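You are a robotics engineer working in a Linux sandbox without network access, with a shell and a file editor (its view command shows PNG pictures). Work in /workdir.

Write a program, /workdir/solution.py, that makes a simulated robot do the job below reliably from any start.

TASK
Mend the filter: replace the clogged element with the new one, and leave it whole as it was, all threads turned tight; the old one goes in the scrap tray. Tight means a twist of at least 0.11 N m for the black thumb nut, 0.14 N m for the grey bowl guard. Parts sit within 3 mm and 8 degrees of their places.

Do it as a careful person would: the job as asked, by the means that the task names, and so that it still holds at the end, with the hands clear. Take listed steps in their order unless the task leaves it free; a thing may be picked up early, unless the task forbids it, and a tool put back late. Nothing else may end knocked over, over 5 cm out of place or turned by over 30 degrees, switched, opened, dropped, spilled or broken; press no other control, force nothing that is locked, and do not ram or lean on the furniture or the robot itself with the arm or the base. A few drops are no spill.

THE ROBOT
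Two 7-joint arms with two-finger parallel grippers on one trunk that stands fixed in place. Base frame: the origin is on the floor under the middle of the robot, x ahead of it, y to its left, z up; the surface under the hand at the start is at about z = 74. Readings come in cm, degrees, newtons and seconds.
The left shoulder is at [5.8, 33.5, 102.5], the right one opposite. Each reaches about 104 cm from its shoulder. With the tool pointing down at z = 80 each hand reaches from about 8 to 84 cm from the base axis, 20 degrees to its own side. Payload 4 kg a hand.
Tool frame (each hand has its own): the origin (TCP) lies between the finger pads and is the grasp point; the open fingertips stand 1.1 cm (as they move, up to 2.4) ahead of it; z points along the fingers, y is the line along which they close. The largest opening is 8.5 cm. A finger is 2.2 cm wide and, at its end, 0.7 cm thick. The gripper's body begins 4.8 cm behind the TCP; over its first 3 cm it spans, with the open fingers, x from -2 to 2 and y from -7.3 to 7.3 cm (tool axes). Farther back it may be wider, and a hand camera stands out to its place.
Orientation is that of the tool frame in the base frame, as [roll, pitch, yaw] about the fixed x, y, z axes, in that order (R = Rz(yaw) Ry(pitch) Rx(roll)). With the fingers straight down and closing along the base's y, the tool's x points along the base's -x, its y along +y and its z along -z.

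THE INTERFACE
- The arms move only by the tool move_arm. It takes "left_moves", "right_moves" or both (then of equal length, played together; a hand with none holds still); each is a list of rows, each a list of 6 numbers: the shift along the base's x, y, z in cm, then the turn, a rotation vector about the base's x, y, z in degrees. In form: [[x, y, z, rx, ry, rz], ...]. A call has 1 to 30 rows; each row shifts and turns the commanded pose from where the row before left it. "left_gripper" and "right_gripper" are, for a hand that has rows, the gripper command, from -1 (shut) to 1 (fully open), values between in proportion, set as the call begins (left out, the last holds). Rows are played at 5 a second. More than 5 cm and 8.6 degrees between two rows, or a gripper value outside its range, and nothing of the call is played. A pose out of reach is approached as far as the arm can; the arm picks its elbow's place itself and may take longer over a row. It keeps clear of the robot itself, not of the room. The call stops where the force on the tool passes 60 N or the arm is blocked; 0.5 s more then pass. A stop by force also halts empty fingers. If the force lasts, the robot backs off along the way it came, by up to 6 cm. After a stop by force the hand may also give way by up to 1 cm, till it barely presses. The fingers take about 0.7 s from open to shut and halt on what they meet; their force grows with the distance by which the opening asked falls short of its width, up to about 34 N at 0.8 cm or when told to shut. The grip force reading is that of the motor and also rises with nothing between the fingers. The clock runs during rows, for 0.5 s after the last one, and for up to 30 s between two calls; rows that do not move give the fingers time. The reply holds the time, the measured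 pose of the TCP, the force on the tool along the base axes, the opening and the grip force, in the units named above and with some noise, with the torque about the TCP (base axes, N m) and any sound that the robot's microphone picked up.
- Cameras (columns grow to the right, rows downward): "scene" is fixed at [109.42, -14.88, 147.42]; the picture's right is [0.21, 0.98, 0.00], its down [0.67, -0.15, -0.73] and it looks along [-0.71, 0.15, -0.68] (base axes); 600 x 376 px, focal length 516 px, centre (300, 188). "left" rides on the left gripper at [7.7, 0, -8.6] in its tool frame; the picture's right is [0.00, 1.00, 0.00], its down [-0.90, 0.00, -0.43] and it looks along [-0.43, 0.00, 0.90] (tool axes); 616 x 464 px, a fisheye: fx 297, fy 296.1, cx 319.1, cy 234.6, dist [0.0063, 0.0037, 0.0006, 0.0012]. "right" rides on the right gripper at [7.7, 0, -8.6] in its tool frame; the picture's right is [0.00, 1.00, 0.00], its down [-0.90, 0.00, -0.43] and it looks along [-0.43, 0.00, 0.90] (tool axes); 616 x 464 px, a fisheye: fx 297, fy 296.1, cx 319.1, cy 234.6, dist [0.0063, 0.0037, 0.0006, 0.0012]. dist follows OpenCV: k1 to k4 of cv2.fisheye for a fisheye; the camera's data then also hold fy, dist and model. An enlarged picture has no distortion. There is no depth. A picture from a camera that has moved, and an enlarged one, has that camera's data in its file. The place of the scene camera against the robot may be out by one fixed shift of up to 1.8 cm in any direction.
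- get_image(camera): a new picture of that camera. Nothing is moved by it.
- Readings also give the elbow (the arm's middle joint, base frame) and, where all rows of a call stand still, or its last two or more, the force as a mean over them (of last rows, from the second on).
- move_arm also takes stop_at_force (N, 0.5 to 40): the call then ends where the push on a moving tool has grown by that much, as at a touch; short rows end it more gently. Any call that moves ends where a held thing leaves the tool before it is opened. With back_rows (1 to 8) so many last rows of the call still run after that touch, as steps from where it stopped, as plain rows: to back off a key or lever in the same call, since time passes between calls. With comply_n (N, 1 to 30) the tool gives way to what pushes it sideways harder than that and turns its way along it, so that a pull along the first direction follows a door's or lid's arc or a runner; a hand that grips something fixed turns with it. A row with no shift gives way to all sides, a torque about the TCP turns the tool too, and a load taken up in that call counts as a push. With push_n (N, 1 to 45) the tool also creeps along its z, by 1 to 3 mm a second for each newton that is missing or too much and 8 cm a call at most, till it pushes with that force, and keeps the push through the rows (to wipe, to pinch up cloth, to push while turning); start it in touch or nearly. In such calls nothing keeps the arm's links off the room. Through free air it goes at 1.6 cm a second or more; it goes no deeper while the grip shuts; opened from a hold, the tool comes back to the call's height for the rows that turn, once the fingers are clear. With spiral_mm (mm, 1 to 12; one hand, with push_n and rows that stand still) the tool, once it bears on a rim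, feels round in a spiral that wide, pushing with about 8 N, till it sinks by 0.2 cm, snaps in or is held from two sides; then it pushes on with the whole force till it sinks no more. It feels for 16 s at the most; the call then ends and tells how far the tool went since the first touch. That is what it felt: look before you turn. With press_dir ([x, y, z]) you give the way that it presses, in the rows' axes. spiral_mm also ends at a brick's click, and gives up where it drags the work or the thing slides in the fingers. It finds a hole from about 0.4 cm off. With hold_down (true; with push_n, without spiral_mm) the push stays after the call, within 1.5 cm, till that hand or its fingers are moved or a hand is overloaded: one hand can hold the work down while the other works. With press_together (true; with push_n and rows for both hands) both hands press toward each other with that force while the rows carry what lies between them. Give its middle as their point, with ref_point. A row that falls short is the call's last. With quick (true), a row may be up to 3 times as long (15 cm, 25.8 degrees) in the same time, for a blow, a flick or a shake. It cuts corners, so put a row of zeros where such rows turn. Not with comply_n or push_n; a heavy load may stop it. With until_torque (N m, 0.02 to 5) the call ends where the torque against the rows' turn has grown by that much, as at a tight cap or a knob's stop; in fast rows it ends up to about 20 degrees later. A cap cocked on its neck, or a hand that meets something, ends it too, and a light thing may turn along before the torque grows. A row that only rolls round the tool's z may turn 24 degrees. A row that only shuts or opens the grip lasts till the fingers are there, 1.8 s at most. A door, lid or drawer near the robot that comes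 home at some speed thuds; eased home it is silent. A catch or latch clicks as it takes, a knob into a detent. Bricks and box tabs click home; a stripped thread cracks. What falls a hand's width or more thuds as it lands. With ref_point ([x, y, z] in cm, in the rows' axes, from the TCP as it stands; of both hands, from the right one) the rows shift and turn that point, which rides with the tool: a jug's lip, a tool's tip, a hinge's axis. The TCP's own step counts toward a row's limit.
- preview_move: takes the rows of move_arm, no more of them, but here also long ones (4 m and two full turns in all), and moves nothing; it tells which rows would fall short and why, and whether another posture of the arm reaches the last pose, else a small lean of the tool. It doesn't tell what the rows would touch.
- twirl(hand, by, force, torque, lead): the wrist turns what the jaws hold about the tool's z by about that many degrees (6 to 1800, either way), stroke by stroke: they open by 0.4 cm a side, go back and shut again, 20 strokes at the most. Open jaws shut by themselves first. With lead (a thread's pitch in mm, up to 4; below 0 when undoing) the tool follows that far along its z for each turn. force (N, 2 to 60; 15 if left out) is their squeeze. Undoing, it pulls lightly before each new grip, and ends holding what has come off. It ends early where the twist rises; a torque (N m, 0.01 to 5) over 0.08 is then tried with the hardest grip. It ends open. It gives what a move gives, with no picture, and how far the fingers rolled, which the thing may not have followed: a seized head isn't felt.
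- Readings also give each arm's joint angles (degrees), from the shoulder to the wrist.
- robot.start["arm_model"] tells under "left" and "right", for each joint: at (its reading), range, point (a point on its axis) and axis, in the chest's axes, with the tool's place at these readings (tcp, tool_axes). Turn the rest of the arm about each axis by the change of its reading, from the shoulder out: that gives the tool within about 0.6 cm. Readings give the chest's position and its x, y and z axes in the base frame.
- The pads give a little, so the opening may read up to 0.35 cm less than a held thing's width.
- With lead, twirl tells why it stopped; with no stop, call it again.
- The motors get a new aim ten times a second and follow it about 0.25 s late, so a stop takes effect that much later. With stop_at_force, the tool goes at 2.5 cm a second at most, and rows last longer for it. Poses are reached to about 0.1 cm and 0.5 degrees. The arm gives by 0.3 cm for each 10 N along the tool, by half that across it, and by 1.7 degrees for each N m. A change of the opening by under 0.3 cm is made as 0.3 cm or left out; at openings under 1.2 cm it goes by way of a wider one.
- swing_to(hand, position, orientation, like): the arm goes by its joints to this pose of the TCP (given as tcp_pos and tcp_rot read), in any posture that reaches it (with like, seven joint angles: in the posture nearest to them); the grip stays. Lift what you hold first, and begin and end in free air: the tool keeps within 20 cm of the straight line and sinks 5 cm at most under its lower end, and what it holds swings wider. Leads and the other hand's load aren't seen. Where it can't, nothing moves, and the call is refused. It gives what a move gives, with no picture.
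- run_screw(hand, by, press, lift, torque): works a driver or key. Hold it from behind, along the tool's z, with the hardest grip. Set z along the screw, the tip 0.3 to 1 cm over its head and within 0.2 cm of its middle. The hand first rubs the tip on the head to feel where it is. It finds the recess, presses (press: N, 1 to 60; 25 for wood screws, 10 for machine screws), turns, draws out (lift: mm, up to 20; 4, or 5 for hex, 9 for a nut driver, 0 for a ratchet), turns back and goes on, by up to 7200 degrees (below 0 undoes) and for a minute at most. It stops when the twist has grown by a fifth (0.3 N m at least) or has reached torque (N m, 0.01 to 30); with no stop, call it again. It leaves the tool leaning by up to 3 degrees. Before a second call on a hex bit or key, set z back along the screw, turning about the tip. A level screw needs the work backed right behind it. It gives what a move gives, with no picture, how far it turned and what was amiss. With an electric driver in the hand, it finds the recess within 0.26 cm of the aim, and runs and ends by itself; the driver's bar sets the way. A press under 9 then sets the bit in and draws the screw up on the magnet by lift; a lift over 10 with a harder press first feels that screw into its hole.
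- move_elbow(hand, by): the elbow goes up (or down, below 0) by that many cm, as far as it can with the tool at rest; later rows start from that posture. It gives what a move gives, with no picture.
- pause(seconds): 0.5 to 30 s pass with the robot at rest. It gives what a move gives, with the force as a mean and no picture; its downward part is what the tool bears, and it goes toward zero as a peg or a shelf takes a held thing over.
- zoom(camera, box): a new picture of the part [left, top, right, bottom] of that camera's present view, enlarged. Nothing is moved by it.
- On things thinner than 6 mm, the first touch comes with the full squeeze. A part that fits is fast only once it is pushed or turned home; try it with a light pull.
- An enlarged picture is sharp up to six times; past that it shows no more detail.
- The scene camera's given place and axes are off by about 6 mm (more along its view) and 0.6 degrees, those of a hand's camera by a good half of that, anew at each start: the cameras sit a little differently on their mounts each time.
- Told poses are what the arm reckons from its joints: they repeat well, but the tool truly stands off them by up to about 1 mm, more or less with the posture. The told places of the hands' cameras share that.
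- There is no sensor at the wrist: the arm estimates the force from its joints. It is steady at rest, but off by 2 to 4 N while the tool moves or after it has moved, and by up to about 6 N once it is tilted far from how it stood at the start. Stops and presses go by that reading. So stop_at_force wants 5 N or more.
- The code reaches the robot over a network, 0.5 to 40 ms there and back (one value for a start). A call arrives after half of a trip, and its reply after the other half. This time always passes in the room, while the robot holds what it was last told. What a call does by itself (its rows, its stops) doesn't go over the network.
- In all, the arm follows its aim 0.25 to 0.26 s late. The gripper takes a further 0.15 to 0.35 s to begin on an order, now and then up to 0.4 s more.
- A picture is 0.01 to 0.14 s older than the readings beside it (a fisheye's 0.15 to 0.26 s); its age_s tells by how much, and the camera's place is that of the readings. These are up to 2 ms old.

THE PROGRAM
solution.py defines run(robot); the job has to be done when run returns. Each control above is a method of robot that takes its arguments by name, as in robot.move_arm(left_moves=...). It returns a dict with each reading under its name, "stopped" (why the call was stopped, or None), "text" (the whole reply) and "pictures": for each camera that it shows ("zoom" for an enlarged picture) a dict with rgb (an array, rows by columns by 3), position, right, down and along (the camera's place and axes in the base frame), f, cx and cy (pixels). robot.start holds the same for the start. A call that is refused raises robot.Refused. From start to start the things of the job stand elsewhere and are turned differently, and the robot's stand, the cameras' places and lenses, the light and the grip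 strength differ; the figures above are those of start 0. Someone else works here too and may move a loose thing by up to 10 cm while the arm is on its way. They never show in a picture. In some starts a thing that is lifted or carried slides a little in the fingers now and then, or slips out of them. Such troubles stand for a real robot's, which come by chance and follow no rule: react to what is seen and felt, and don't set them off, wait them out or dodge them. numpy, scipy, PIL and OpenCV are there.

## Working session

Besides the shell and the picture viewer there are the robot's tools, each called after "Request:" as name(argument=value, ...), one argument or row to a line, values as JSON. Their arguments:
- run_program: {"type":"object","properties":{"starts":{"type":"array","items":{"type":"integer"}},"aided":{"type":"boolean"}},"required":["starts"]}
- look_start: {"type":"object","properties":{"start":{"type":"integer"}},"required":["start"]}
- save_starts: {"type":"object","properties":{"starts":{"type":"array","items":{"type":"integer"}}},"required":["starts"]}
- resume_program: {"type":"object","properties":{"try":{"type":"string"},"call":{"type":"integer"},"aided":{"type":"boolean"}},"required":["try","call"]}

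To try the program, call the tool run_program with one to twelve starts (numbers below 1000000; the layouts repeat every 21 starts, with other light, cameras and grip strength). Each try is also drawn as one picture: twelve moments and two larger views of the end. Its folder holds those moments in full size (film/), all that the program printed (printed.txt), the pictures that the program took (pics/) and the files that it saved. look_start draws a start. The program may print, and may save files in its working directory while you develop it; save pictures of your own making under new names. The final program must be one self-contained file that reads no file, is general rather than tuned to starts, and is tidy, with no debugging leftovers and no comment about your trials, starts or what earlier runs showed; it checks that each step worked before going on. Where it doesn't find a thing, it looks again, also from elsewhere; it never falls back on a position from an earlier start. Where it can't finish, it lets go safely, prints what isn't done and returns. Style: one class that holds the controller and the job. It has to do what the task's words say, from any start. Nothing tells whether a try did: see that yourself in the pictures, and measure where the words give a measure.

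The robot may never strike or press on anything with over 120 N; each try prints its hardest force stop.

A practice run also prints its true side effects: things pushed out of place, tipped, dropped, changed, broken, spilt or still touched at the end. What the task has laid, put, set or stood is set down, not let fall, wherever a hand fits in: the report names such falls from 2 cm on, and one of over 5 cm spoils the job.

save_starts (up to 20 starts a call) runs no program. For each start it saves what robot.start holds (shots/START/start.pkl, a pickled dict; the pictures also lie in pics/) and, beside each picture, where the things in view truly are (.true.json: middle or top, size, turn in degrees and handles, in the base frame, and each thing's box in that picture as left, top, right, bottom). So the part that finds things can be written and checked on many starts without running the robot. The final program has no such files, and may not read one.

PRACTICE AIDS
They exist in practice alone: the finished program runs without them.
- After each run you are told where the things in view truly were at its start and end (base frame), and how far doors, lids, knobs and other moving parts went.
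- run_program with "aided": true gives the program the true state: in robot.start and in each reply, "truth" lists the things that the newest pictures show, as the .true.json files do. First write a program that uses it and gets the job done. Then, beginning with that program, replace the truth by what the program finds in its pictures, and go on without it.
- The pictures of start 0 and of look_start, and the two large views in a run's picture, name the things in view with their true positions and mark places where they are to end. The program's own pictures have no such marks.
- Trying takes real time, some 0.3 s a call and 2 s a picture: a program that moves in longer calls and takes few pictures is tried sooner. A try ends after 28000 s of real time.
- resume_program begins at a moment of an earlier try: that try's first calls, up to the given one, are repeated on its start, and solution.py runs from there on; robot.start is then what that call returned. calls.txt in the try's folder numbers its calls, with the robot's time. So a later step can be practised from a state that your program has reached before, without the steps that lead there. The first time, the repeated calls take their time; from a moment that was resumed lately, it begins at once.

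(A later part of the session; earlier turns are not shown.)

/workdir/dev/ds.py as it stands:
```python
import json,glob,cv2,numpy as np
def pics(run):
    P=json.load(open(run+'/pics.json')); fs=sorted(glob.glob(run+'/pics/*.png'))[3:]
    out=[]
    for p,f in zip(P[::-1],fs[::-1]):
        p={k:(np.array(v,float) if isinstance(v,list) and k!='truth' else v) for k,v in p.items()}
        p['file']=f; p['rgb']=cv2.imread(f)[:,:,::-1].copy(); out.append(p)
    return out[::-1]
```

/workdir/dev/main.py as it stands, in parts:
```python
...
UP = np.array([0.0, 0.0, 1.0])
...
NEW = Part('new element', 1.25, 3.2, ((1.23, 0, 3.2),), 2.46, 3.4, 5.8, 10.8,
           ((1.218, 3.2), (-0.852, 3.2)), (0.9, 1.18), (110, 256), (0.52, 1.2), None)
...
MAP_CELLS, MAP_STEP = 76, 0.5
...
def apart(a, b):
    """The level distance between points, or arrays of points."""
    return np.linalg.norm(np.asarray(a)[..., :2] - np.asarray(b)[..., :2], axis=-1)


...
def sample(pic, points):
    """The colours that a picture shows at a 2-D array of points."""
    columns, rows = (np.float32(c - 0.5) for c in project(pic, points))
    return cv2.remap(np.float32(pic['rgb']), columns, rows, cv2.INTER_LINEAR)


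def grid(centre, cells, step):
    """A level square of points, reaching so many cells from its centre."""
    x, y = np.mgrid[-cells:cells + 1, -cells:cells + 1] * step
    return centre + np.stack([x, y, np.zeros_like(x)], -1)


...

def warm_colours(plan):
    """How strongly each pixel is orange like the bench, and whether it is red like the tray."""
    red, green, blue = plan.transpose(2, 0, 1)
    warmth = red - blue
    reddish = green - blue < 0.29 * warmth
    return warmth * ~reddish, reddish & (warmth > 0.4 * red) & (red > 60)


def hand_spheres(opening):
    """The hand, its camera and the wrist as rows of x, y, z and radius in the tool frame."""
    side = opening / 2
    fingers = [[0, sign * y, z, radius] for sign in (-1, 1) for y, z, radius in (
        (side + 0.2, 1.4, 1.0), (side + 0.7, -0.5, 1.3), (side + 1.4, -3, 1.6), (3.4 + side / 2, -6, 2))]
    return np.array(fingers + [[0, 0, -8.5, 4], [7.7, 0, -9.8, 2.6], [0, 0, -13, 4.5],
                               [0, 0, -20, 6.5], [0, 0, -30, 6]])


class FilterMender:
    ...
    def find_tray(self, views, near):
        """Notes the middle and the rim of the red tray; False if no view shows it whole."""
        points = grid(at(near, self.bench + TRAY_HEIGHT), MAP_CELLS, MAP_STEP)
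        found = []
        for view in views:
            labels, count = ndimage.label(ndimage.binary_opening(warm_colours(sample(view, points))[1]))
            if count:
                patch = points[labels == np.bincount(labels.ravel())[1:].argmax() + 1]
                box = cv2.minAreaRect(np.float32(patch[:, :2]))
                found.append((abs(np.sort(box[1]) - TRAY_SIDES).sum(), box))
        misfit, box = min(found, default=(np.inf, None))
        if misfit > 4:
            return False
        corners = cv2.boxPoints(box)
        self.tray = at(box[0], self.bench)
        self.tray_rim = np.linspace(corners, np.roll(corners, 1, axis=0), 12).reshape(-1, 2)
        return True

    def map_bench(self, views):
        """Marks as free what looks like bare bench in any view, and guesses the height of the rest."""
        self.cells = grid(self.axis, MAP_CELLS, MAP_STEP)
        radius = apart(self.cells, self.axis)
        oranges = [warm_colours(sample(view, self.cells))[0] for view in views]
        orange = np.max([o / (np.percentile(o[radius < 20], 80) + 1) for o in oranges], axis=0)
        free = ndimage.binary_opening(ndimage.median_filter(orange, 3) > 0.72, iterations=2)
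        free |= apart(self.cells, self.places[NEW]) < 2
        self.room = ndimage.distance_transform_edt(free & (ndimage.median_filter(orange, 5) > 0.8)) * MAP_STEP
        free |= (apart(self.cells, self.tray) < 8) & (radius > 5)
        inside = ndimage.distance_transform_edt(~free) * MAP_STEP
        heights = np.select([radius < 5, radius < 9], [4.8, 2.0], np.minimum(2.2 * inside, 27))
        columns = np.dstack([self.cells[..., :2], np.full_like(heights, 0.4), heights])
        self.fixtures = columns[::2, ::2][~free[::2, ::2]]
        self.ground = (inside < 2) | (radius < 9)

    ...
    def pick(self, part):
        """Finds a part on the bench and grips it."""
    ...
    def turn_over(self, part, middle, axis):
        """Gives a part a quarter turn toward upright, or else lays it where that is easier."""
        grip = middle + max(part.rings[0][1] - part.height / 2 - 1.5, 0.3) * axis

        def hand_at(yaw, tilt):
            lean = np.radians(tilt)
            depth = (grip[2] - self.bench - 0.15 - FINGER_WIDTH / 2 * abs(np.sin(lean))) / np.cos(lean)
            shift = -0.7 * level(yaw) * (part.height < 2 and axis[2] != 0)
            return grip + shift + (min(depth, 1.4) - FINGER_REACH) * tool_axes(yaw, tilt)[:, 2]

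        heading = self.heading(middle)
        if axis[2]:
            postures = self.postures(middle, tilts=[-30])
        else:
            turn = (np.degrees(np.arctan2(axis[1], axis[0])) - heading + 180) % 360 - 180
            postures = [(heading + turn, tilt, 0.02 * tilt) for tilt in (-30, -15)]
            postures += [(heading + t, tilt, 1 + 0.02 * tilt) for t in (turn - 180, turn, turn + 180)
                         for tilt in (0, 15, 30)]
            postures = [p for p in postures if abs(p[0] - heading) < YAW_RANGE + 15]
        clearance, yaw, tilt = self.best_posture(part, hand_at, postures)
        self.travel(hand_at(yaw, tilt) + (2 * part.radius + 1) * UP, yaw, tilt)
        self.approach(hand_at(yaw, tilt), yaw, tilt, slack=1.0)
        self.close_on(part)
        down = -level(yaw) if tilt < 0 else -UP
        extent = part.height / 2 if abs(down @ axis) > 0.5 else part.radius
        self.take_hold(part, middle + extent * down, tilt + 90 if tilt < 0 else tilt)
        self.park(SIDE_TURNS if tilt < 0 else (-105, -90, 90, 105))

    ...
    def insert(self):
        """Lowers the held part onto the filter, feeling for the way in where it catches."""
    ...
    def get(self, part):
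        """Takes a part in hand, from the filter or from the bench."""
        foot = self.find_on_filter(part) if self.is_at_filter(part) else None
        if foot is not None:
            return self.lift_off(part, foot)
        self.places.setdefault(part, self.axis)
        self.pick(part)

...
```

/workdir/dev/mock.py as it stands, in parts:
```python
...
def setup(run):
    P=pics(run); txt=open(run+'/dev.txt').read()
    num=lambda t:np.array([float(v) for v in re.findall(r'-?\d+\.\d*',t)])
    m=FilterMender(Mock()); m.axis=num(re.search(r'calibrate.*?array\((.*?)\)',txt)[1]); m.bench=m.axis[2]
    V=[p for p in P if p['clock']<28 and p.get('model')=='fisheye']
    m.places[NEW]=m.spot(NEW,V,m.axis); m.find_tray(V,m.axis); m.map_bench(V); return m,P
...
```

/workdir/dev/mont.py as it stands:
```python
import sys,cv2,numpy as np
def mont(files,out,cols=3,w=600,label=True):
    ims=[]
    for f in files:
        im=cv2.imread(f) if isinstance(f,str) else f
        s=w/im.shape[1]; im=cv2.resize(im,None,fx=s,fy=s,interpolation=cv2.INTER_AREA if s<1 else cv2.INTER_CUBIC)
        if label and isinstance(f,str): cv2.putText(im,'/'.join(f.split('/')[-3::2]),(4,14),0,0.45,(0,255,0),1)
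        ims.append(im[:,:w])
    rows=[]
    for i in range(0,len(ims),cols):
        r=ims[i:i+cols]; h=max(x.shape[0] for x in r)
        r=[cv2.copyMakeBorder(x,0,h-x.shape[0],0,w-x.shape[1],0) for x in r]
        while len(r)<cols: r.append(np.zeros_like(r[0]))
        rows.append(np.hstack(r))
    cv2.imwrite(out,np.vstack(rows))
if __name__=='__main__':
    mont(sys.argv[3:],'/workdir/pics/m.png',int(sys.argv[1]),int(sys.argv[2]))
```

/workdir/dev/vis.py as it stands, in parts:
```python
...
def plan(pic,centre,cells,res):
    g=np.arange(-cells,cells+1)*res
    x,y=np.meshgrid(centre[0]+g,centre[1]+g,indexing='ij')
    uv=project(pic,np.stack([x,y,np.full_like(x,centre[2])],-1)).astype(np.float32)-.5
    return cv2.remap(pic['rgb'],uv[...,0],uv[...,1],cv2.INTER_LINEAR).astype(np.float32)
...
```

View /workdir/pics/m.png

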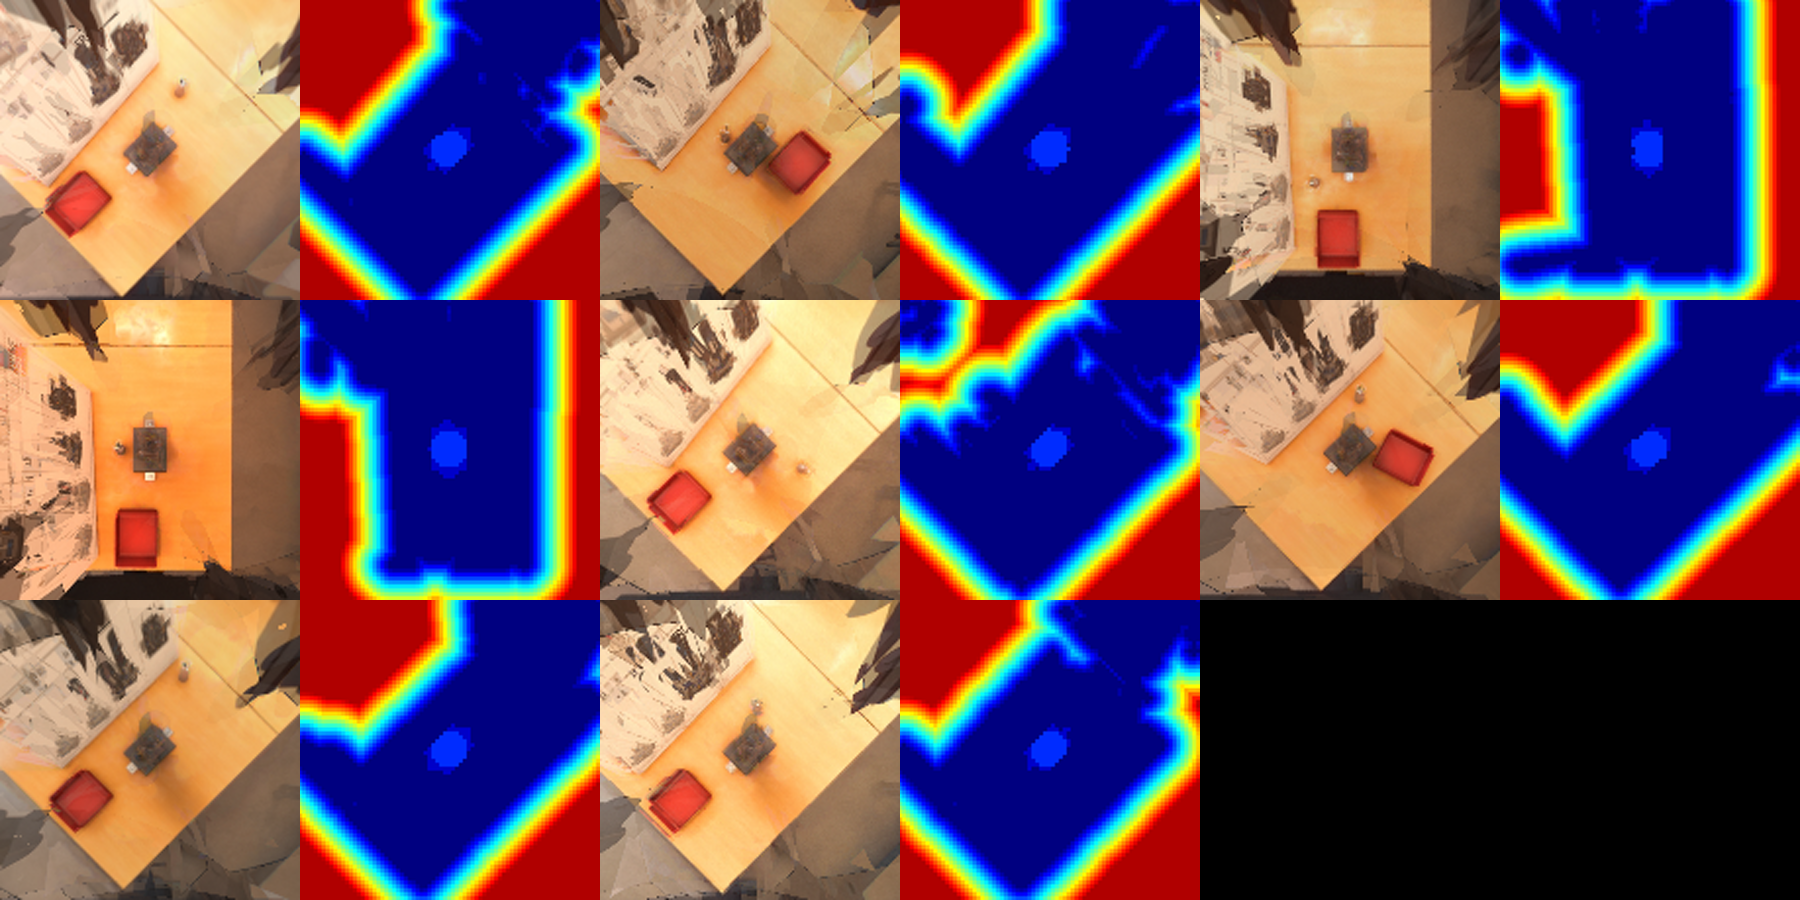

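```bash
cd /workdir; cat > dev/t10.py <<'E'
from mock import *
for run in sorted(glob.glob('runs/019_*')):
    m,P=setup(run); V=[p for p in P if p['clock']<28 and p.get('model')=='fisheye']
    rad=apart(m.cells,m.axis); diag=abs(m.axis[0]-57)>2
    d=np.array([.707,.707,0]) if diag else np.array([0,1,0]); u=(m.cells-m.axis)@d; w=(m.cells-m.axis)@np.cross(d,UP)
    leaf=(u>17)&(u<27)&(abs(w)<10); floor=(u<-25)&(u>-32)&(abs(w)<12); bench=(abs(u+8)<10)&(abs(w)<22)&(rad>10)
    print(run)
    for name,f in (('warm',lambda S:warm_colours(S)[0]),('green',lambda S:S[...,1])):
      r=[]
      for v in V:
        S=sample(v,m.cells); ok=S.sum(-1)>30; o=f(S); ref=np.percentile(o[rad<20],80)
        r.append('%3d: %.2f %.2f %.2f'%(ref,*[np.percentile(o[k&ok],q)/ref if (k&ok).sum()>20 else -1 for k,q in ((leaf,90 if name=='warm' else 60),(floor,90),(bench,40))]))
      print('  ',name,' | '.join(r))
E
python3 dev/t10.py
```

```text
runs/019_start1
   warm 117: 0.55 0.54 0.78 | 127: 0.52 0.51 0.79 | 154: 0.40 0.40 0.72 | 149: 0.42 0.36 0.76 | 165: 0.38 0.39 0.75 | 162: 0.43 0.33 0.75
   green 215: 1.00 0.58 0.97 | 207: 1.09 0.58 0.97 | 211: 1.01 0.51 0.90 | 210: 1.09 0.48 0.81 | 208: 0.96 0.55 0.86 | 200: 0.71 0.50 0.92
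runs/019_start17
   warm 137: 0.53 0.49 0.54 | 141: 0.52 0.48 0.46 | 162: 0.53 0.41 0.84 | 152: 0.40 0.32 0.87 | 162: 0.48 0.36 0.88 | 149: 0.49 -1.00 0.86
   green 176: 1.09 0.63 0.94 | 174: 1.12 0.64 0.93 | 188: 1.11 0.56 0.73 | 166: 0.56 0.51 0.73 | 167: 1.05 0.55 0.85 | 148: 1.11 -1.00 0.88
runs/019_start19
   warm 124: 0.59 0.54 0.89 | 128: 0.53 0.47 0.90 | 161: 0.48 0.37 0.77 | 152: 0.48 0.31 0.78 | 149: 0.44 0.40 0.85 | 158: 0.47 -1.00 0.76
   green 201: 1.07 0.55 0.95 | 179: 1.10 0.53 0.92 | 189: 1.12 0.51 0.83 | 184: 1.06 0.44 0.78 | 174: 1.03 0.54 0.82 | 185: 1.07 -1.00 0.90
runs/019_start2
   warm 178: 0.63 0.48 0.89 | 193: 0.59 0.39 0.94 | 197: 0.55 0.41 0.86 | 201: 0.60 0.30 0.86 | 203: 0.55 0.38 0.88 | 202: 0.58 -1.00 0.85
   green 184: 1.05 0.59 0.96 | 162: 1.07 0.56 0.91 | 187: 1.05 0.54 0.83 | 172: 1.05 0.48 0.82 | 179: 1.05 0.53 0.81 | 175: 1.03 -1.00 0.84
runs/019_start3
   warm 124: 0.69 0.63 0.78 | 126: 0.64 0.67 0.79 | 162: 0.51 0.48 0.71 | 150: 0.54 0.47 0.67 | 174: 0.49 0.41 0.74 | 169: 0.51 0.37 0.80
   green 229: 1.03 0.58 0.97 | 228: 1.04 0.60 0.96 | 211: 1.03 0.55 0.85 | 232: 1.03 0.48 0.86 | 202: 1.06 0.54 0.88 | 213: 0.65 0.46 0.84
runs/019_start6
   warm 144: 0.56 0.42 0.83 | 157: 0.55 0.41 0.79 | 157: 0.55 0.39 0.89 | 155: 0.55 0.34 0.91 | 165: 0.51 0.38 0.90 | 167: 0.53 0.31 0.90
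   green 164: 1.08 0.60 0.95 | 170: 1.09 0.61 0.92 | 170: 1.12 0.56 0.77 | 163: 1.12 0.54 0.84 | 173: 1.07 0.58 0.92 | 168: 1.11 0.47 0.92
runs/019_start7
   warm 173: 0.43 0.31 0.90 | 162: 0.42 0.32 0.89 | 167: 0.41 0.30 0.93 | 155: 0.42 0.24 0.91 | 166: 0.42 0.26 0.91 | 157: 0.41 0.21 0.92
   green 181: 1.00 0.62 0.98 | 163: 1.08 0.62 0.98 | 169: 1.10 0.60 0.90 | 152: 1.14 0.55 0.91 | 168: 1.12 0.55 0.88 | 157: 0.97 0.47 0.85
runs/019_start8
   warm 138: 0.64 0.51 0.81 | 148: 0.59 0.45 0.81 | 159: 0.50 0.42 0.72 | 155: 0.52 0.35 0.74 | 164: 0.48 0.39 0.74 | 162: 0.50 -1.00 0.74
   green 217: 0.88 0.61 0.98 | 202: 1.03 0.63 0.98 | 216: 0.93 0.57 0.88 | 212: 1.02 0.52 0.88 | 209: 1.03 0.56 0.88 | 213: 0.77 -1.00 0.87
```

```bash
cd /workdir; sed -i "s/for name,f in ((.*/for name,f in (('warm',lambda S:S[...,1]-S[...,2]),):/" dev/t10.py; python3 dev/t10.py | grep warm; cat > dev/t9.py <<'E'
from mock import *
from mont import mont
ims=[]
for run in sorted(glob.glob('runs/019_*')):
    m,P=setup(run)
    h=np.zeros(m.cells.shape[:2]); 
    for x,y,r,z in m.fixtures:
        i,j=np.int32(np.rint((np.array([x,y])-m.axis[:2])/MAP_STEP+MAP_CELLS)); h[i:i+2,j:j+2]=z
    im=cv2.applyColorMap(np.uint8(h*9),cv2.COLORMAP_JET); im[m.room>2]=(255,255,255); im[~m.ground&(h==0)]=0
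    ims+=[im[::-1,::-1].copy()]
mont(ims,'pics/m.png',8,200)
E
python3 - <<'E'
s=open('/workdir/dev/main.py').read()
i=s.index("def warm_colours"); j=s.index("def hand_spheres")
s=s[:i]+'''def is_red(plan):
    red, green, blue = np.moveaxis(plan, -1, 0)
    return (green - blue < 0.29 * (red - blue)) & (blue < 0.6 * red) & (red > 60)


'''+s[j:]
s=s.replace("warm_colours(sample(view, points))[1]","is_red(sample(view, points))")
i=s.index("    def map_bench"); j=s.index("        free |= apart(self.cells, self.places[NEW])")
s=s[:i]+'''    def map_bench(self, views):
        """Marks as free what is yellowish like bare bench in any view, and guesses the height of the rest.

        What is pale is the leaflet, which leans back from its lower edge; what is dark is the floor.
        """
        self.cells = grid(self.axis, MAP_CELLS, MAP_STEP)
        radius = apart(self.cells, self.axis)
        plans = np.array([sample(view, self.cells) for view in views])
        orange, pale = (np.max([plan / (np.percentile(plan[radius < 20], 80) + 1) for plan in shade], axis=0)
                        for shade in (plans[..., 1] - plans[..., 2], plans[..., 1]))
        free = ndimage.binary_opening(ndimage.median_filter(orange, 3) > 0.7, iterations=2)
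'''+s[j:]
s=s.replace("""        heights = np.select([radius < 5, radius < 9], [4.8, 2.0], np.minimum(2.2 * inside, 27))
""","""        leaflet = ndimage.uniform_filter(np.float32(~free & (pale > 0.85)), 21) > 0.15
        heights = np.select([radius < 5, radius < 9, leaflet], [4.8, 2.0, np.minimum(2.2 * inside, 27)])
""").replace("columns[::2, ::2][~free[::2, ::2]]","columns[::2, ::2][(~free & (heights > 0))[::2, ::2]]")
open('/workdir/dev/main.py','w').write(s)
E
python3 dev/t9.py
```

```text
   warm  66: 0.47 0.39 0.91 |  70: 0.46 0.38 0.88 |  78: 0.43 0.32 0.87 |  74: 0.44 0.27 0.93 |  80: 0.37 0.31 0.93 |  83: 0.38 0.24 0.84
   warm  70: 0.54 0.43 0.71 |  71: 0.53 0.43 0.63 |  81: 0.51 0.36 0.87 |  75: 0.35 0.28 0.93 |  77: 0.48 0.33 0.97 |  71: 0.48 -1.00 0.93
   warm  70: 0.55 0.42 0.94 |  68: 0.53 0.38 0.97 |  77: 0.51 0.33 0.93 |  73: 0.50 0.26 0.93 |  72: 0.47 0.36 0.94 |  77: 0.49 -1.00 0.90
   warm  91: 0.55 0.37 0.95 |  87: 0.52 0.33 0.98 | 100: 0.52 0.32 0.98 |  92: 0.51 0.25 0.97 |  94: 0.53 0.32 0.97 |  93: 0.52 -1.00 0.97
   warm  76: 0.64 0.45 0.93 |  78: 0.63 0.48 0.94 |  79: 0.59 0.44 0.90 |  88: 0.57 0.33 0.93 |  84: 0.55 0.36 0.89 |  88: 0.56 0.30 0.91
   warm  71: 0.52 0.36 0.84 |  76: 0.51 0.36 0.79 |  76: 0.51 0.34 0.86 |  76: 0.50 0.29 0.95 |  79: 0.49 0.33 0.96 |  79: 0.49 0.28 0.94
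   warm  87: 0.40 0.26 0.96 |  80: 0.41 0.28 0.92 |  83: 0.40 0.27 0.96 |  76: 0.42 0.22 0.97 |  81: 0.43 0.24 0.97 |  77: 0.40 0.19 0.97
   warm  82: 0.56 0.42 0.91 |  80: 0.55 0.41 0.89 |  83: 0.54 0.38 0.91 |  81: 0.55 0.30 0.93 |  83: 0.52 0.35 0.89 |  86: 0.52 -1.00 0.88
```

View /workdir/pics/m.png

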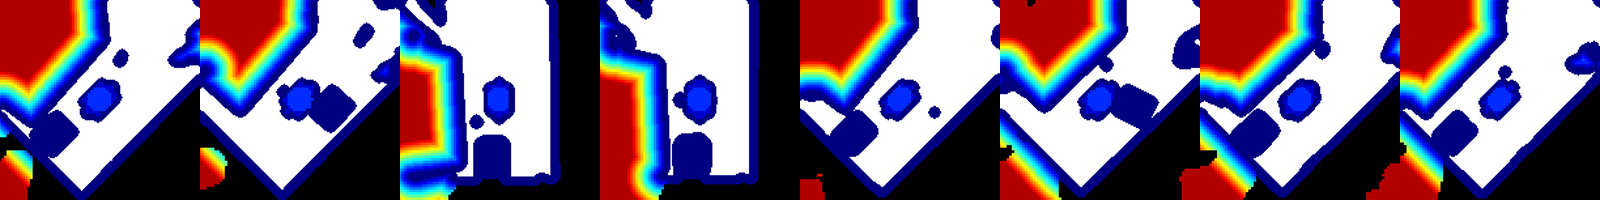

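```bash
cd /workdir; python3 - <<'E'
s=open('/workdir/dev/main.py').read()
s=s.replace("ndimage.median_filter(orange, 3) > 0.7,","ndimage.median_filter(orange, 3) > 0.74,")
s=s.replace("tilt + 90 if tilt < 0 else tilt)","60 if tilt < 0 else tilt)")
s=s.replace("(heading + turn, tilt, 0.02 * tilt) for tilt in (-30, -15)]","(heading + turn, tilt, 0.03 * (tilt + 30)) for tilt in (-30, -20)]").replace("tilt, 1 + 0.02 * tilt)","tilt, 1.3 + 0.02 * tilt)")
open('/workdir/dev/main.py','w').write(s)
E
python3 dev/mock.py | grep -c "no free"; cat dev/main.py dev/log.py dev/x2.py > solution.py
```

```text
0
```

Request:
run_program(
  starts=[1,2,7,17],
  aided=true,
)

```text
start 1: the program crashed; ended at 452 s after 303 calls; force stops 0; side effects: none; picture: runs/020_start1/film.png
truly, at the start (base frame, cm): new element middle [76.7, -11.7, 75.6], turned 25.0 degrees; blue baffle middle [62.2, -4.3, 83.4], turned -45.0 degrees; clear filter cover middle [62.2, -4.3, 83.0], turned -45.0 degrees; grey bowl guard middle [62.2, -4.3, 82.7], turned -45.0 degrees; clogged element middle [62.2, -4.3, 81.4], turned -45.0 degrees; scrap tray top [49.5, 12.7, 74.4], turned -45.0 degrees; scrap tray middle [49.5, 12.7, 75.4], turned -45.0 degrees; leaflet middle [75.0, 14.5, 87.3], turned -42.0 degrees
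truly, at the end (base frame, cm): new element middle [76.6, -11.6, 75.6], turned 26.0 degrees; blue baffle middle [68.8, -15.1, 74.4], turned -81.0 degrees; clear filter cover middle [57.3, -16.2, 78.4], turned -46.0 degrees; black thumb nut middle [66.6, -23.2, 74.6], turned 61.0 degrees; grey bowl guard middle [49.2, -4.3, 77.9], turned -26.0 degrees; clogged element middle [49.3, 12.9, 76.0], turned -75.0 degrees; scrap tray top [49.5, 12.7, 74.4], turned -45.0 degrees; leaflet middle [75.0, 14.5, 87.3], turned -42.0 degrees; scrap tray middle [49.5, 12.7, 75.4], turned -45.0 degrees
While getting clear: row 1 steps farther than a row can; nothing moved.
While getting clear: row 1 steps farther than a row can; nothing moved.
While getting clear: row 1 steps farther than a row can; nothing moved.
Traceback (most recent call last):
  File "solution.py", line 1031, in run
    X(robot).run()
    ~~~~~~~~~~~~^^
  File "solution.py", line 1011, in run
    m, a = self.search(p); self.turn_over(p, m, a)
           ~~~~~~~~~~~^^^
  File "solution.py", line 585, in search
    for view in self.look_around(near):
                ~~~~~~~~~~~~~~~~^^^^^^
  File "solution.py", line 609, in look_around
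    self.travel(point, yaw)
    ~~~~~~~~~~~^^^^^^^^^^^^
  File "solution.py", line 353, in travel
    self.rise()
    ~~~~~~~~~^^
  File "solution.py", line 348, in rise
    self.move(at(self.aim, self.bench + height), step=1.5 if self.held else 3.0)
    ~~~~~~~~~^^^^^^^^^^^^^^^^^^^^^^^^^^^^^^^^^^^^^^^^^^^^^^^^^^^^^^^^^^^^^^^^^^^
  File "solution.py", line 309, in move
    return self.play(rows + [STILL] * rest, **options)
           ~~~~~~~~~^^^^^^^^^^^^^^^^^^^^^^^^^^^^^^^^^^
  File "solution.py", line 974, in play
    return super().play(rows, **k)
           ~~~~~~~~~~~~^^^^^^^^^^^
  File "solution.py", line 282, in play
    self.state = self.robot.move_arm(right_moves=batch.tolist(), **options)
                 ~~~~~~~~~~~~~~~~~~~^^^^^^^^^^^^^^^^^^^^^^^^^^^^^^^^^^^^^^^
  File "solution.py", line 956, in g
    self.last = f(**k); return self.last
                ~^^^^^
Refused: row 1 steps farther than a row can; nothing moved

start 2: the program crashed; ended at 855 s after 557 calls; force stops 0; side effects: none; picture: runs/020_start2/film.png
truly, at the start (base frame, cm): new element middle [56.9, 3.4, 75.6], turned 85.0 degrees; clear filter cover middle [57.0, -4.0, 83.0], turned 0.0 degrees; grey bowl guard middle [57.0, -4.0, 82.7], turned 0.0 degrees; clogged element middle [57.0, -4.0, 81.4], turned 0.0 degrees; scrap tray top [36.0, -1.0, 74.4], turned 0.0 degrees; leaflet middle [50.5, 19.6, 87.3], turned 3.0 degrees; scrap tray middle [36.0, -1.0, 75.4], turned 0.0 degrees; black transformer middle [54.7, 50.1, 85.6], turned 90.0 degrees
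truly, at the end (base frame, cm): new element middle [31.9, -11.4, 75.6], turned -7.0 degrees; blue baffle middle [40.1, -13.0, 74.4], turned -30.0 degrees; clear filter cover middle [64.3, -14.1, 76.0], turned -5.0 degrees; black thumb nut middle [42.2, -20.8, 74.6], turned 90.0 degrees; grey bowl guard middle [70.1, -18.1, 76.6], turned -44.0 degrees; clogged element middle [35.9, -0.3, 76.0], turned -16.0 degrees; scrap tray top [36.1, -0.4, 74.4], turned -2.0 degrees; scrap tray middle [36.1, -0.4, 75.4], turned -2.0 degrees; leaflet middle [50.5, 19.6, 87.3], turned 3.0 degrees
While getting clear: it did not come to rest on a level surface.
While getting clear: it did not come to rest on a level surface.
While getting clear: it did not come to rest on a level surface.
The new element: it is no longer where it was seen.
The new element: it was not found standing on the bench.
The new element: it was not found standing on the bench.
The new element: it was not found standing on the bench.
The new element: it was not found standing on the bench.
The new element: it was not found standing on the bench.
Traceback (most recent call last):
  File "solution.py", line 1031, in run
    X(robot).run()
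    ~~~~~~~~~~~~^^
  File "solution.py", line 1026, in run
    for p in (NEW, BAFFLE, NUT, COVER, GUARD): self.persist(self.put_on, p)
                                               ~~~~~~~~~~~~^^^^^^^^^^^^^^^^
  File "solution.py", line 926, in persist
    raise RuntimeError(f'gave up on the {part.name}')
RuntimeError: gave up on the new element

start 7: the program crashed; ended at 788 s after 508 calls; force stops 0; side effects: none; picture: runs/020_start7/film.png
truly, at the start (base frame, cm): new element middle [84.7, -9.5, 75.6], turned 119.0 degrees; clear filter cover middle [65.8, -0.7, 83.0], turned -45.0 degrees; grey bowl guard middle [65.8, -0.7, 82.7], turned -45.0 degrees; clogged element middle [65.8, -0.7, 81.4], turned -45.0 degrees; scrap tray top [53.0, 16.3, 74.4], turned -45.0 degrees; scrap tray middle [53.0, 16.3, 75.4], turned -45.0 degrees; leaflet middle [82.2, 13.5, 87.3], turned -46.0 degrees
truly, at the end (base frame, cm): new element middle [85.2, -5.8, 75.2], turned -159.0 degrees; blue baffle middle [45.5, 8.3, 74.4], turned 46.0 degrees; clear filter cover middle [59.5, -11.7, 76.0], turned -10.0 degrees; black thumb nut middle [70.8, -18.0, 74.6], turned -129.0 degrees; grey bowl guard middle [53.1, -1.1, 76.6], turned 13.0 degrees; clogged element middle [53.0, 16.2, 76.0], turned -75.0 degrees; scrap tray top [53.0, 16.3, 74.4], turned -45.0 degrees; leaflet middle [82.2, 13.5, 87.3], turned -46.0 degrees; scrap tray middle [53.0, 16.3, 75.4], turned -45.0 degrees
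The new element: it slipped out of the fingers.
The new element: it was not found standing on the bench.
The new element: it was not found standing on the bench.
The new element: it was not found standing on the bench.
The new element: it was not found standing on the bench.
The new element: it was not found standing on the bench.
Traceback (most recent call last):
  File "solution.py", line 1031, in run
    X(robot).run()
    ~~~~~~~~~~~~^^
  File "solution.py", line 1026, in run
    for p in (NEW, BAFFLE, NUT, COVER, GUARD): self.persist(self.put_on, p)
                                               ~~~~~~~~~~~~^^^^^^^^^^^^^^^^
  File "solution.py", line 926, in persist
    raise RuntimeError(f'gave up on the {part.name}')
RuntimeError: gave up on the new element

start 17: the program crashed; ended at 1085 s after 717 calls; force stops 0; side effects: none; picture: runs/020_start17/film.png
truly, at the start (base frame, cm): new element middle [68.7, -8.4, 75.6], turned 23.0 degrees; blue baffle middle [65.8, -14.9, 83.4], turned -45.0 degrees; clear filter cover middle [65.8, -14.9, 83.0], turned -45.0 degrees; grey bowl guard middle [65.8, -14.9, 82.7], turned -45.0 degrees; clogged element middle [65.8, -14.9, 81.4], turned -45.0 degrees; scrap tray top [62.3, -26.4, 74.4], turned 137.0 degrees
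truly, at the end (base frame, cm): new element middle [65.8, -14.9, 81.4], turned 50.0 degrees; blue baffle middle [65.8, -14.9, 83.4], turned 5.0 degrees; clear filter cover middle [60.3, -5.3, 76.0], turned 74.0 degrees; black thumb nut middle [65.8, -14.9, 84.5], turned -86.0 degrees; grey bowl guard middle [52.1, -15.0, 76.6], turned 55.0 degrees; clogged element middle [62.3, -26.5, 76.0], turned -102.0 degrees; scrap tray top [62.3, -26.4, 74.4], turned 137.0 degrees; scrap tray middle [62.3, -26.4, 75.4], turned 137.0 degrees; leaflet middle [82.4, 1.0, 87.3], turned -41.0 degrees
The bowl guard: it slipped out of the fingers.
The filter cover: it was not found standing on the bench.
The filter cover: it is no longer where it was seen.
The filter cover: it was not found standing on the bench.
The filter cover: it was not found standing on the bench.
The filter cover: it was not found standing on the bench.
The filter cover: it was not found standing on the bench.
Traceback (most recent call last):
  File "solution.py", line 1031, in run
    X(robot).run()
    ~~~~~~~~~~~~^^
  File "solution.py", line 1026, in run
    for p in (NEW, BAFFLE, NUT, COVER, GUARD): self.persist(self.put_on, p)
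                                               ~~~~~~~~~~~~^^^^^^^^^^^^^^^^
  File "solution.py", line 926, in persist
    raise RuntimeError(f'gave up on the {part.name}')
RuntimeError: gave up on the filter cover
```

```bash
cd /workdir; cat > dev/show.sh <<'E'
#!/bin/bash
# show.sh run from_pattern
sed -n "/$2/,\$p" runs/$1/dev.txt | grep -v -e 'release' -e 'the force on the tool' | sed 's/array//g; s/  */ /g; s/bowl //; s/thumb //; s/filter //; s/ element//' | cut -c1-${3:-190}
E
chmod +x dev/show.sh; dev/show.sh 020_start1 "=== LAY"; echo; dev/show.sh 020_start2 "=== LAY" | head -130
```

```text
 272.2 === LAY nut
 275.1 spot nut .. [59.27 6.79 73.97] -> [59.15 6.91 74.02] 
 275.1 spot_lying nut f -> [ 68.7 -14.53 75.17] 
 279.7 inspect nut [59.15 6.91 74.02] -> [59.11 6.75 74.8 0. 0. 1. ] (([0.59, 0.89]), [([59.2, 6.8, 74.6], 0, -48.0)]) 
 289.8 take_hold nut [59.8 5.84 74.8 ] 60 -> None (([-0.26, -0. , 2.49]), 2.28, 22.8) 
 302.3 sink [ 66.67 -23.26 74.02] 99.65 60 -> 0.68 [-30 93 -65 39 11 83 107] 
 304.8 turn_over nut [59.11 6.75 74.8 ] [0. 0. 1.] -> None [-31 89 -65 42 10 84 104] 
 310.3 spot nut .. [ 66.63 -23.2 74.7 ] -> [ 65.79 -23.2 74.02] 
 310.3 spot_lying nut f -> [ 65.73 -23.15 75.17] 
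 314.9 inspect nut [ 65.79 -23.2 74.02] -> [ 65.83 -23.2 75.17 -0.19 0.98 0. ] (([0.94, 0.49]), [([65.9, -23.2, 75.1], 90, 13.0)]) 
 314.9 FLIP -0.9996957870001536
 324.2 take_hold nut [ 65.95 -23.79 75.17] 60 -> None (([-0.83, 0. , 2.01]), 2.28, 22.9) 
 334.2 sink [ 66.67 -23.26 74.02] 99.65 60 -> 0.41 [-30 93 -65 40 11 82 106] 
 336.6 turn_over nut [ 65.83 -23.2 75.17] [-0.19 0.98 0. ] -> None [-31 88 -65 43 10 83 103] 
 342.0 spot nut .. [ 66.69 -23.3 74.43] -> [ 66.45 -23.18 74.02] 
 342.0 spot_lying nut f -> [ 77.61 -11.48 75.17] 
 346.4 inspect nut [ 66.45 -23.18 74.02] -> [ 66.52 -23.25 74.78 0. 0. 1. ] (([0.56, 0.92]), [([66.6, -23.2, 74.6], 180, 61.0)]) 
 346.4 stand_up nut -> None 
 346.4 === LAY baffle
 349.9 spot baffle .. [ 68.68 -15.27 74.01] -> [ 68.56 -15.27 74.02] 
 349.9 spot_lying baffle f -> [49.72 -3.25 75.57] 
 354.6 inspect baffle [ 68.56 -15.27 74.02] -> [ 68.61 -15.32 74.32 0. 0. 1. ] (([0.54, 0.96]), [([68.7, -15.3, 74.4], 0, -51.0)]) 
 369.0 take_hold baffle [ 67.8 -13.99 74.32] 60 -> None (([-0.57, -0. , 3.16]), 3.03, 22.5) 
 385.1 sink [ 68.67 -15.26 74.02] 91.29 60 -> 0.02 [-31 92 -68 54 14 62 97] 
 387.7 turn_over baffle [ 68.61 -15.32 74.32] [0. 0. 1.] -> None [-32 88 -69 56 12 63 94] 
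 393.3 spot baffle .. [ 68.65 -15.22 74.04] -> None 
 393.3 spot_lying baffle f -> [ 68.8 -15.54 75.57] 
 398.3 inspect baffle [ 68.8 -15.54 75.57] -> [ 68.73 -15.58 75.57 0. 1. 0. ] (([0.9, 0. ]), [([68.8, -15.5, 75.6], 90, -178.0)]) 
 398.3 FLIP -0.9998476951563913
 407.9 take_hold baffle [ 68.73 -16.03 75.57] 60 -> None (([-0.75, 0. , 1.52]), 3.03, 23.0) 
 418.2 sink [ 68.67 -15.26 74.02] 106.29 60 -> 0.73 [-16 95 -67 23 13 91 107] 
 420.6 turn_over baffle [ 68.73 -15.58 75.57] [0. 1. 0.] -> None [-17 91 -67 27 11 90 104] 
 426.0 spot baffle .. [ 68.63 -15.21 74.75] -> [ 68.75 -14.97 74.02] 
 426.0 spot_lying baffle f -> [ 66.22 -22.59 75.57] 
 430.5 inspect baffle [ 68.75 -14.97 74.02] -> [ 68.75 -15.08 74.26 0. 0. 1. ] (([0.53, 0.96]), [([68.8, -15.1, 74.4], 180, -81.0)]) 
 430.5 stand_up baffle -> None 
 430.5 === LAY new
 433.5 spot new .. [ 76.93 -11.82 74.02] -> [ 76.57 -11.58 74.02] 
 433.5 spot_lying new f -> [ 67.37 -30.16 75.27] 
 438.8 inspect new [ 76.57 -11.58 74.02] -> [ 76.55 -11.71 75.44 0. 0. 1. ] (([0.43, 0.89]), [([76.7, -11.7, 75.6], 0, 25.0)]) 
 448.0 turn_over new [ 76.55 -11.71 75.44] [0. 0. 1.] RAISED RuntimeError('the fingers met something')
 448.0 FAILED the fingers met something
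 450.5 === LAY cover

 261.4 === LAY nut
 264.3 spot nut .. [47.04 1.02 73.98] -> [46.92 1.14 74.04] 
 264.3 spot_lying nut f -> [58.02 3.32 75.19] cpu 3
 270.0 inspect nut [46.92 1.14 74.04] -> [47.03 1.1 74.89 0. 0. 1. ] (([0.52, 0.89]), [([47.0, 1.0, 74.6], 0, 53.0)]) 
 279.0 take_hold nut [48.18 1. 74.89] 60 -> None (([-0.26, 0. , 2.35]), 2.29, 41.0) 
 290.6 sink [ 41. -19.47 74.04] 126.61 60 -> 0.73 [-42 90 -68 84 25 75 106] 
 293.2 turn_over nut [47.03 1.1 74.89] [0. 0. 1.] -> None [-43 86 -70 86 22 76 104] 
 298.6 spot nut .. [ 41.04 -19.56 74.77] -> [ 42. -20.64 74.04] 
 298.6 spot_lying nut f -> [49.84 -4.23 75.19] 
 302.6 inspect nut [ 42. -20.64 74.04] -> [ 42.17 -20.71 74.93 0. 0. 1. ] (([0.59, 0.88]), [([42.2, -20.8, 74.6], 180, 90.0)]) 
 305.1 spot nut .. [ 42.17 -20.71 74.04] -> [ 42.05 -20.59 74.04] 
 305.1 spot_lying nut f -> [49.92 -4.29 75.19] 
 309.0 inspect nut [ 42.05 -20.59 74.04] -> [ 42.18 -20.71 74.98 0. 0. 1. ] (([0.61, 0.89]), [([42.2, -20.8, 74.6], 180, 90.0)]) 
 309.0 stand_up nut -> None 
 309.0 === LAY baffle
 312.2 spot baffle .. [ 41.53 -11.36 74.03] -> [ 41.53 -11.36 74.04] 
 312.2 spot_lying baffle f -> [ 51.06 -16.92 75.59] 
 316.5 inspect baffle [ 41.53 -11.36 74.04] -> [ 41.59 -11.36 74.41 0. 0. 1. ] (([0.51, 0.96]), [([41.6, -11.4, 74.4], 0, -24.0)]) 
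 325.5 take_hold baffle [ 41.64 -12.91 74.41] 60 -> None (([-0.61, 0. , 3.13]), 3.07, 41.2) 
 336.5 sink [ 41.5 -11.47 74.04] 76.55 60 -> 0.02 [-51 82 -52 130 47 -6 60] 
 338.9 turn_over baffle [ 41.59 -11.36 74.41] [0. 0. 1.] -> None [-53 77 -58 133 44 -3 57] 
 344.3 spot baffle .. [ 41.46 -11.39 74.06] -> None 
 344.3 spot_lying baffle f -> [ 40.25 -11.13 75.59] 
 348.8 inspect baffle [ 40.25 -11.13 75.59] -> [ 40.32 -11.28 75.59 0.24 0.97 0. ] (([0.89, 0. ]), [([40.3, -11.3, 75.6], 90, -14.0)]) 
 348.8 FLIP -0.9999639621913847
 357.7 take_hold baffle [ 40.21 -11.72 75.59] 60 -> None (([-0.76, 0. , 1.59]), 3.03, 40.3) 
 367.7 sink [ 40. -12.97 74.04] 75.85 60 -> 0.65 [-51 81 -48 133 52 -10 57] 
 370.1 turn_over baffle [ 40.32 -11.28 75.59] [0.24 0.97 0. ] -> None [-53 76 -55 135 49 -7 53] 
 375.6 spot baffle .. [ 40. -12.96 74.69] -> [ 40.12 -12.84 74.04] 
 375.6 spot_lying baffle f -> [ 55. -19.2 75.59] 
 379.7 inspect baffle [ 40.12 -12.84 74.04] -> [ 40.14 -12.94 74.3 0. 0. 1. ] (([0.58, 0.95]), [([40.1, -13.0, 74.4], 180, -30.0)]) 
 379.7 stand_up baffle -> None 
 379.7 === LAY new
 384.1 spot new .. [57.12 3.35 74.04] -> [56.88 3.47 74.04] 
 384.1 spot_lying new f -> [35.19 -0.86 75.29] 
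 388.6 inspect new [56.88 3.47 74.04] -> [56.98 3.42 75.46 0. 0. 1. ] (([0.38, 0.87]), [([56.9, 3.4, 75.6], 0, 85.0)]) 
 400.1 take_hold new [58.11 2.91 75.46] 60 -> None (([-0.98, -0. , 2.1 ]), 2.44, 40.7) 
 412.4 sink [ 32. -11.47 74.04] 99.9 60 -> 0.23 [-54 91 -62 126 45 23 73] 
 414.8 turn_over new [56.98 3.42 75.46] [0. 0. 1.] -> None [-55 85 -69 129 40 26 70] 
 420.3 spot new .. [ 32. -11.42 74.27] -> None 
 420.3 spot_lying new f -> [ 31.93 -11.48 75.29] 
 424.1 inspect new [ 31.93 -11.48 75.29] -> [ 32.08 -11.52 75.29 0.17 -0.98 0. ] (([0.89, 0. ]), [([32.0, -11.6, 75.2], 90, 10.0)]) 
 426.6 spot new .. [ 32.08 -11.52 74.04] -> None 
 426.6 spot_lying new f -> [ 31.94 -11.48 75.29] 
 430.3 inspect new [ 31.94 -11.48 75.29] -> [ 32.09 -11.52 75.29 -0.17 0.98 0. ] (([0.9, 0. ]), [([32.0, -11.6, 75.2], 90, 10.0)]) 
 440.2 take_hold new [ 32.37 -13.1 75.29] 60 -> None (([-1.68, 0. , 2.75]), 2.44, 40.2) 
 450.8 sink [ 32. -11.47 74.04] 99.9 60 -> -0.01 [-55 90 -63 127 45 24 72] 
 453.2 turn_over new [ 32.09 -11.52 75.29] [-0.17 0.98 0. ] -> None [-56 85 -70 129 40 26 69] 
 458.7 spot new .. [ 31.98 -11.42 74.03] -> [ 31.98 -11.18 74.04] 
 458.7 spot_lying new f -> [ 51.01 -16.82 75.29] 
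 462.5 inspect new [ 31.98 -11.18 74.04] -> [ 32.02 -11.36 75.44 0. 0. 1. ] (([0.36, 0.91]), []) 
 462.5 stand_up new -> None cpu 4
 462.5 === LAY cover
 467.1 spot cover .. [ 64.07 -14.93 74.02] -> [ 63.95 -14.93 74.04] 
 467.1 spot_lying cover f -> None 
 470.5 inspect cover [ 63.95 -14.93 74.04] -> [ 64. -15. 78.69 0. 0. 1. ] (([0.34, 0.81]), []) 
 480.6 take_hold cover [ 64.09 -16.99 78.69] 60 -> None (([-0.83, -0. , 3.49]), 3.96, 40.7) 
 491.0 sink [ 64. -14.97 74.04] 92.59 60 -> -0.02 [-37 94 -74 65 23 59 91] 
 493.8 turn_over cover [ 64. -15. 78.69] [0. 0. 1.] -> None [-38 84 -77 68 18 62 85] 
 499.2 spot cover .. [ 64.04 -14.99 74.02] -> [57.68 -4.31 74.04] 
 499.2 spot_lying cover f -> None 
 502.8 inspect cover [57.68 -4.31 74.04] -> [57.06 -3.94 78.12 0. 0. 1. ] (([0.37, 0.79]), []) 
 505.2 spot cover .. [57.06 -3.94 74.04] -> None 
 505.2 spot_lying cover f -> [ 65.29 -17.21 76.04] 
 509.7 inspect cover [ 65.29 -17.21 76.04] -> None (([0.49, 0. ]), []) 
 515.2 spot cover .. [57.06 -3.94 74.04] -> None 
 515.2 spot_lying cover f -> [67.33 11.34 76.04] 
 520.9 inspect cover [67.33 11.34 76.04] -> None (([0.43, 0. ]), []) 
 525.0 spot cover .. [57.06 -3.94 74.04] -> [39.42 0.02 74.04] 
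 525.0 spot_lying cover f -> [71.76 -8.46 76.04] 
 529.0 inspect cover [39.42 0.02 74.04] -> None (([0.52, 0. ]), []) 
 532.1 inspect cover [71.76 -8.46 76.04] -> None (([0.26, 0. ]), []) 
 535.2 spot cover .. [57.06 -3.94 74.04] -> None 
 535.2 spot_lying cover f -> [ 39.95 -19.41 76.04] 
 539.8 inspect cover [ 39.95 -19.41 76.04] -> None (([0.31, 0. ]), []) 
 542.5 spot cover .. [57.06 -3.94 74.04] -> None 
 542.5 spot_lying cover f -> [38.26 -8.71 76.04] 
 547.1 inspect cover [38.26 -8.71 76.04] -> None (([0.33, 0. ]), []) 
 550.9 spot cover .. [57.06 -3.94 74.04] -> None 
 550.9 spot_lying cover f -> [ 49.96 -17.15 76.04] 
 556.0 inspect cover [ 49.96 -17.15 76.04] -> [ 51.63 -16.41 76.01 0. 0. 1. ] (([0.29, 0.57]), []) 
 556.0 stand_up cover -> None cpu 9
 556.0 === LAY guard
 559.1 spot guard .. [ 52.04 -16.02 73.97] -> [ 52.16 -16.02 74.04] 
 559.1 spot_lying guard f -> [ 59.33 -12.9 76.84] 
 562.7 inspect guard [ 52.16 -16.02 74.04] -> [ 52.08 -16.04 77.93 0. 0. 1. ] (([0.24, 0.91]), []) 
 573.8 take_hold guard [ 49.8 -17.67 77.93] 60 -> None (([-1.24, 0. , 4.45]), 4.77, 40.8) 
 584.7 sink [ 64. -14.97 74.04] 77.59 60 -> 3.13 [-45 85 -68 87 14 34 86] 
 585.8 sink [ 64. -14.97 74.04] 77.59 60 -> 3.12 [-45 84 -67 86 14 35 85] 
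 585.8 turn_over guard [ 52.08 -16.04 77.93] [0. 0. 1.] RAISED RuntimeError('it did not come to rest on a level surface')
 585.8 FAILED it did not come to rest on a level surface
 597.0 sink [ 68. -10.97 74.04] 79.84 60 -> 2.59 [-35 85 -66 76 12 39 86] 
 598.1 sink [ 68. -10.97 74.04] 79.84 60 -> 2.63 [-36 85 -67 76 12 38 86] 
 608.7 sink [ 68. -14.97 74.04] 76.52 60 -> 2.59 [-40 85 -66 78 10 38 88] 
 609.8 sink [ 68. -14.97 74.04] 76.52 60 -> 2.6 [-40 85 -66 78 10 38 88] 
 620.5 sink [ 66. -18.47 74.04] 73.95 60 -> 2.59 [-46 83 -65 85 9 33 90] 
 621.7 sink [ 66. -18.47 74.04] 73.95 60 -> 2.02 [-46 84 -64 84 9 35 90] 
 631.9 spot new .. [ 32.02 -11.36 74.04] -> None 
 638.1 spot new .. [ 32.02 -11.36 74.04] -> None 
 646.1 spot new .. [ 32.02 -11.36 74.04] -> None 
 651.6 spot new .. [ 32.02 -11.36 74.04] -> None 
 655.6 spot new .. [ 32.02 -11.36 74.04] -> None 
 659.5 spot new .. [ 32.02 -11.36 74.04] -> None 
 663.5 spot new .. [ 32.02 -11.36 74.04] -> [ 32.14 -10.88 74.04] 
 668.7 measure new [ 32.14 -10.88 74.04] -> None 
 680.6 sink [ 70. -18.47 74.04] 58.12 60 -> -0.14 [-46 84 -62 94 9 11 83] 
 692.9 spot new .. [ 32.14 -10.88 74.04] -> None 
 697.3 spot new .. [ 32.14 -10.88 74.04] -> None 
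 703.8 spot new .. [ 32.14 -10.88 74.04] -> None 
 707.7 spot new .. [ 32.14 -10.88 74.04] -> None 
 710.2 spot new .. [ 32.14 -10.88 74.04] -> None 
 712.8 spot new .. [ 32.14 -10.88 74.04] -> None 
 715.3 spot new .. [ 32.14 -10.88 74.04] -> None 
 718.2 spot new .. [ 32.14 -10.88 74.04] -> None 
 721.1 spot new .. [ 32.14 -10.88 74.04] -> None 
 727.2 spot new .. [ 32.14 -10.88 74.04] -> None 
 730.4 spot new .. [ 32.14 -10.88 74.04] -> None 
 736.9 spot new .. [ 32.14 -10.88 74.04] -> None 
 740.8 spot new .. [ 32.14 -10.88 74.04] -> None 
 743.3 spot new .. [ 32.14 -10.88 74.04] -> None 
 745.9 spot new .. [ 32.14 -10.88 74.04] -> None 
 748.4 spot new .. [ 32.14 -10.88 74.04] -> None 
 751.3 spot new .. [ 32.14 -10.88 74.04] -> None 
 754.2 spot new .. [ 32.14 -10.88 74.04] -> None 
 760.4 spot new .. [ 32.14 -10.88 74.04] -> None 
 763.5 spot new .. [ 32.14 -10.88 74.04] -> None 
 770.0 spot new .. [ 32.14 -10.88 74.04] -> None 
 773.9 spot new .. [ 32.14 -10.88 74.04] -> None 
 776.4 spot new .. [ 32.14 -10.88 74.04] -> None 
 779.0 spot new .. [ 32.14 -10.88 74.04] -> None 
```

```bash
cd /workdir; cat > dev/pick.py <<'E'
import sys; sys.path.insert(0,'/workdir/dev')
from ds import pics; from mont import mont
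# pick.py cols width run:t,t,t ...
out=[]
for a in sys.argv[3:]:
    run,ts=a.split(':'); P=pics('/workdir/runs/'+run)
    out+=[min(P,key=lambda p:abs(p['clock']-float(t)))['file'] for t in ts.split(',')]
mont(out,'/workdir/pics/m.png',int(sys.argv[1]),int(sys.argv[2]))
E
python3 dev/pick.py 4 470 020_start1:279.7,346.4,354.6,430.5,314.9,398.3 020_start2:270,302.6,316.5,379.7,499.2,509.7; grep -B3 -A1 "FAILED" runs/020_start1/dev.txt | cut -c1-250
```

```text
 438.8 inspect new element [ 76.57 -11.58  74.02] -> [ 76.55 -11.71  75.44   0.     0.     1.  ] (array([0.43, 0.89]), [([76.7, -11.7, 75.6], 0, 25.0)]) 
 448.0    stop [ 75.06 -14.9   78.19] [-1.7, -2.4, 1.7] 4.08 the force on the tool changed by as much 
 448.0 turn_over new element [ 76.55 -11.71  75.44] [0. 0. 1.] RAISED RuntimeError('the fingers met something')
 448.0 FAILED the fingers met something
 450.5 === LAY filter cover
```

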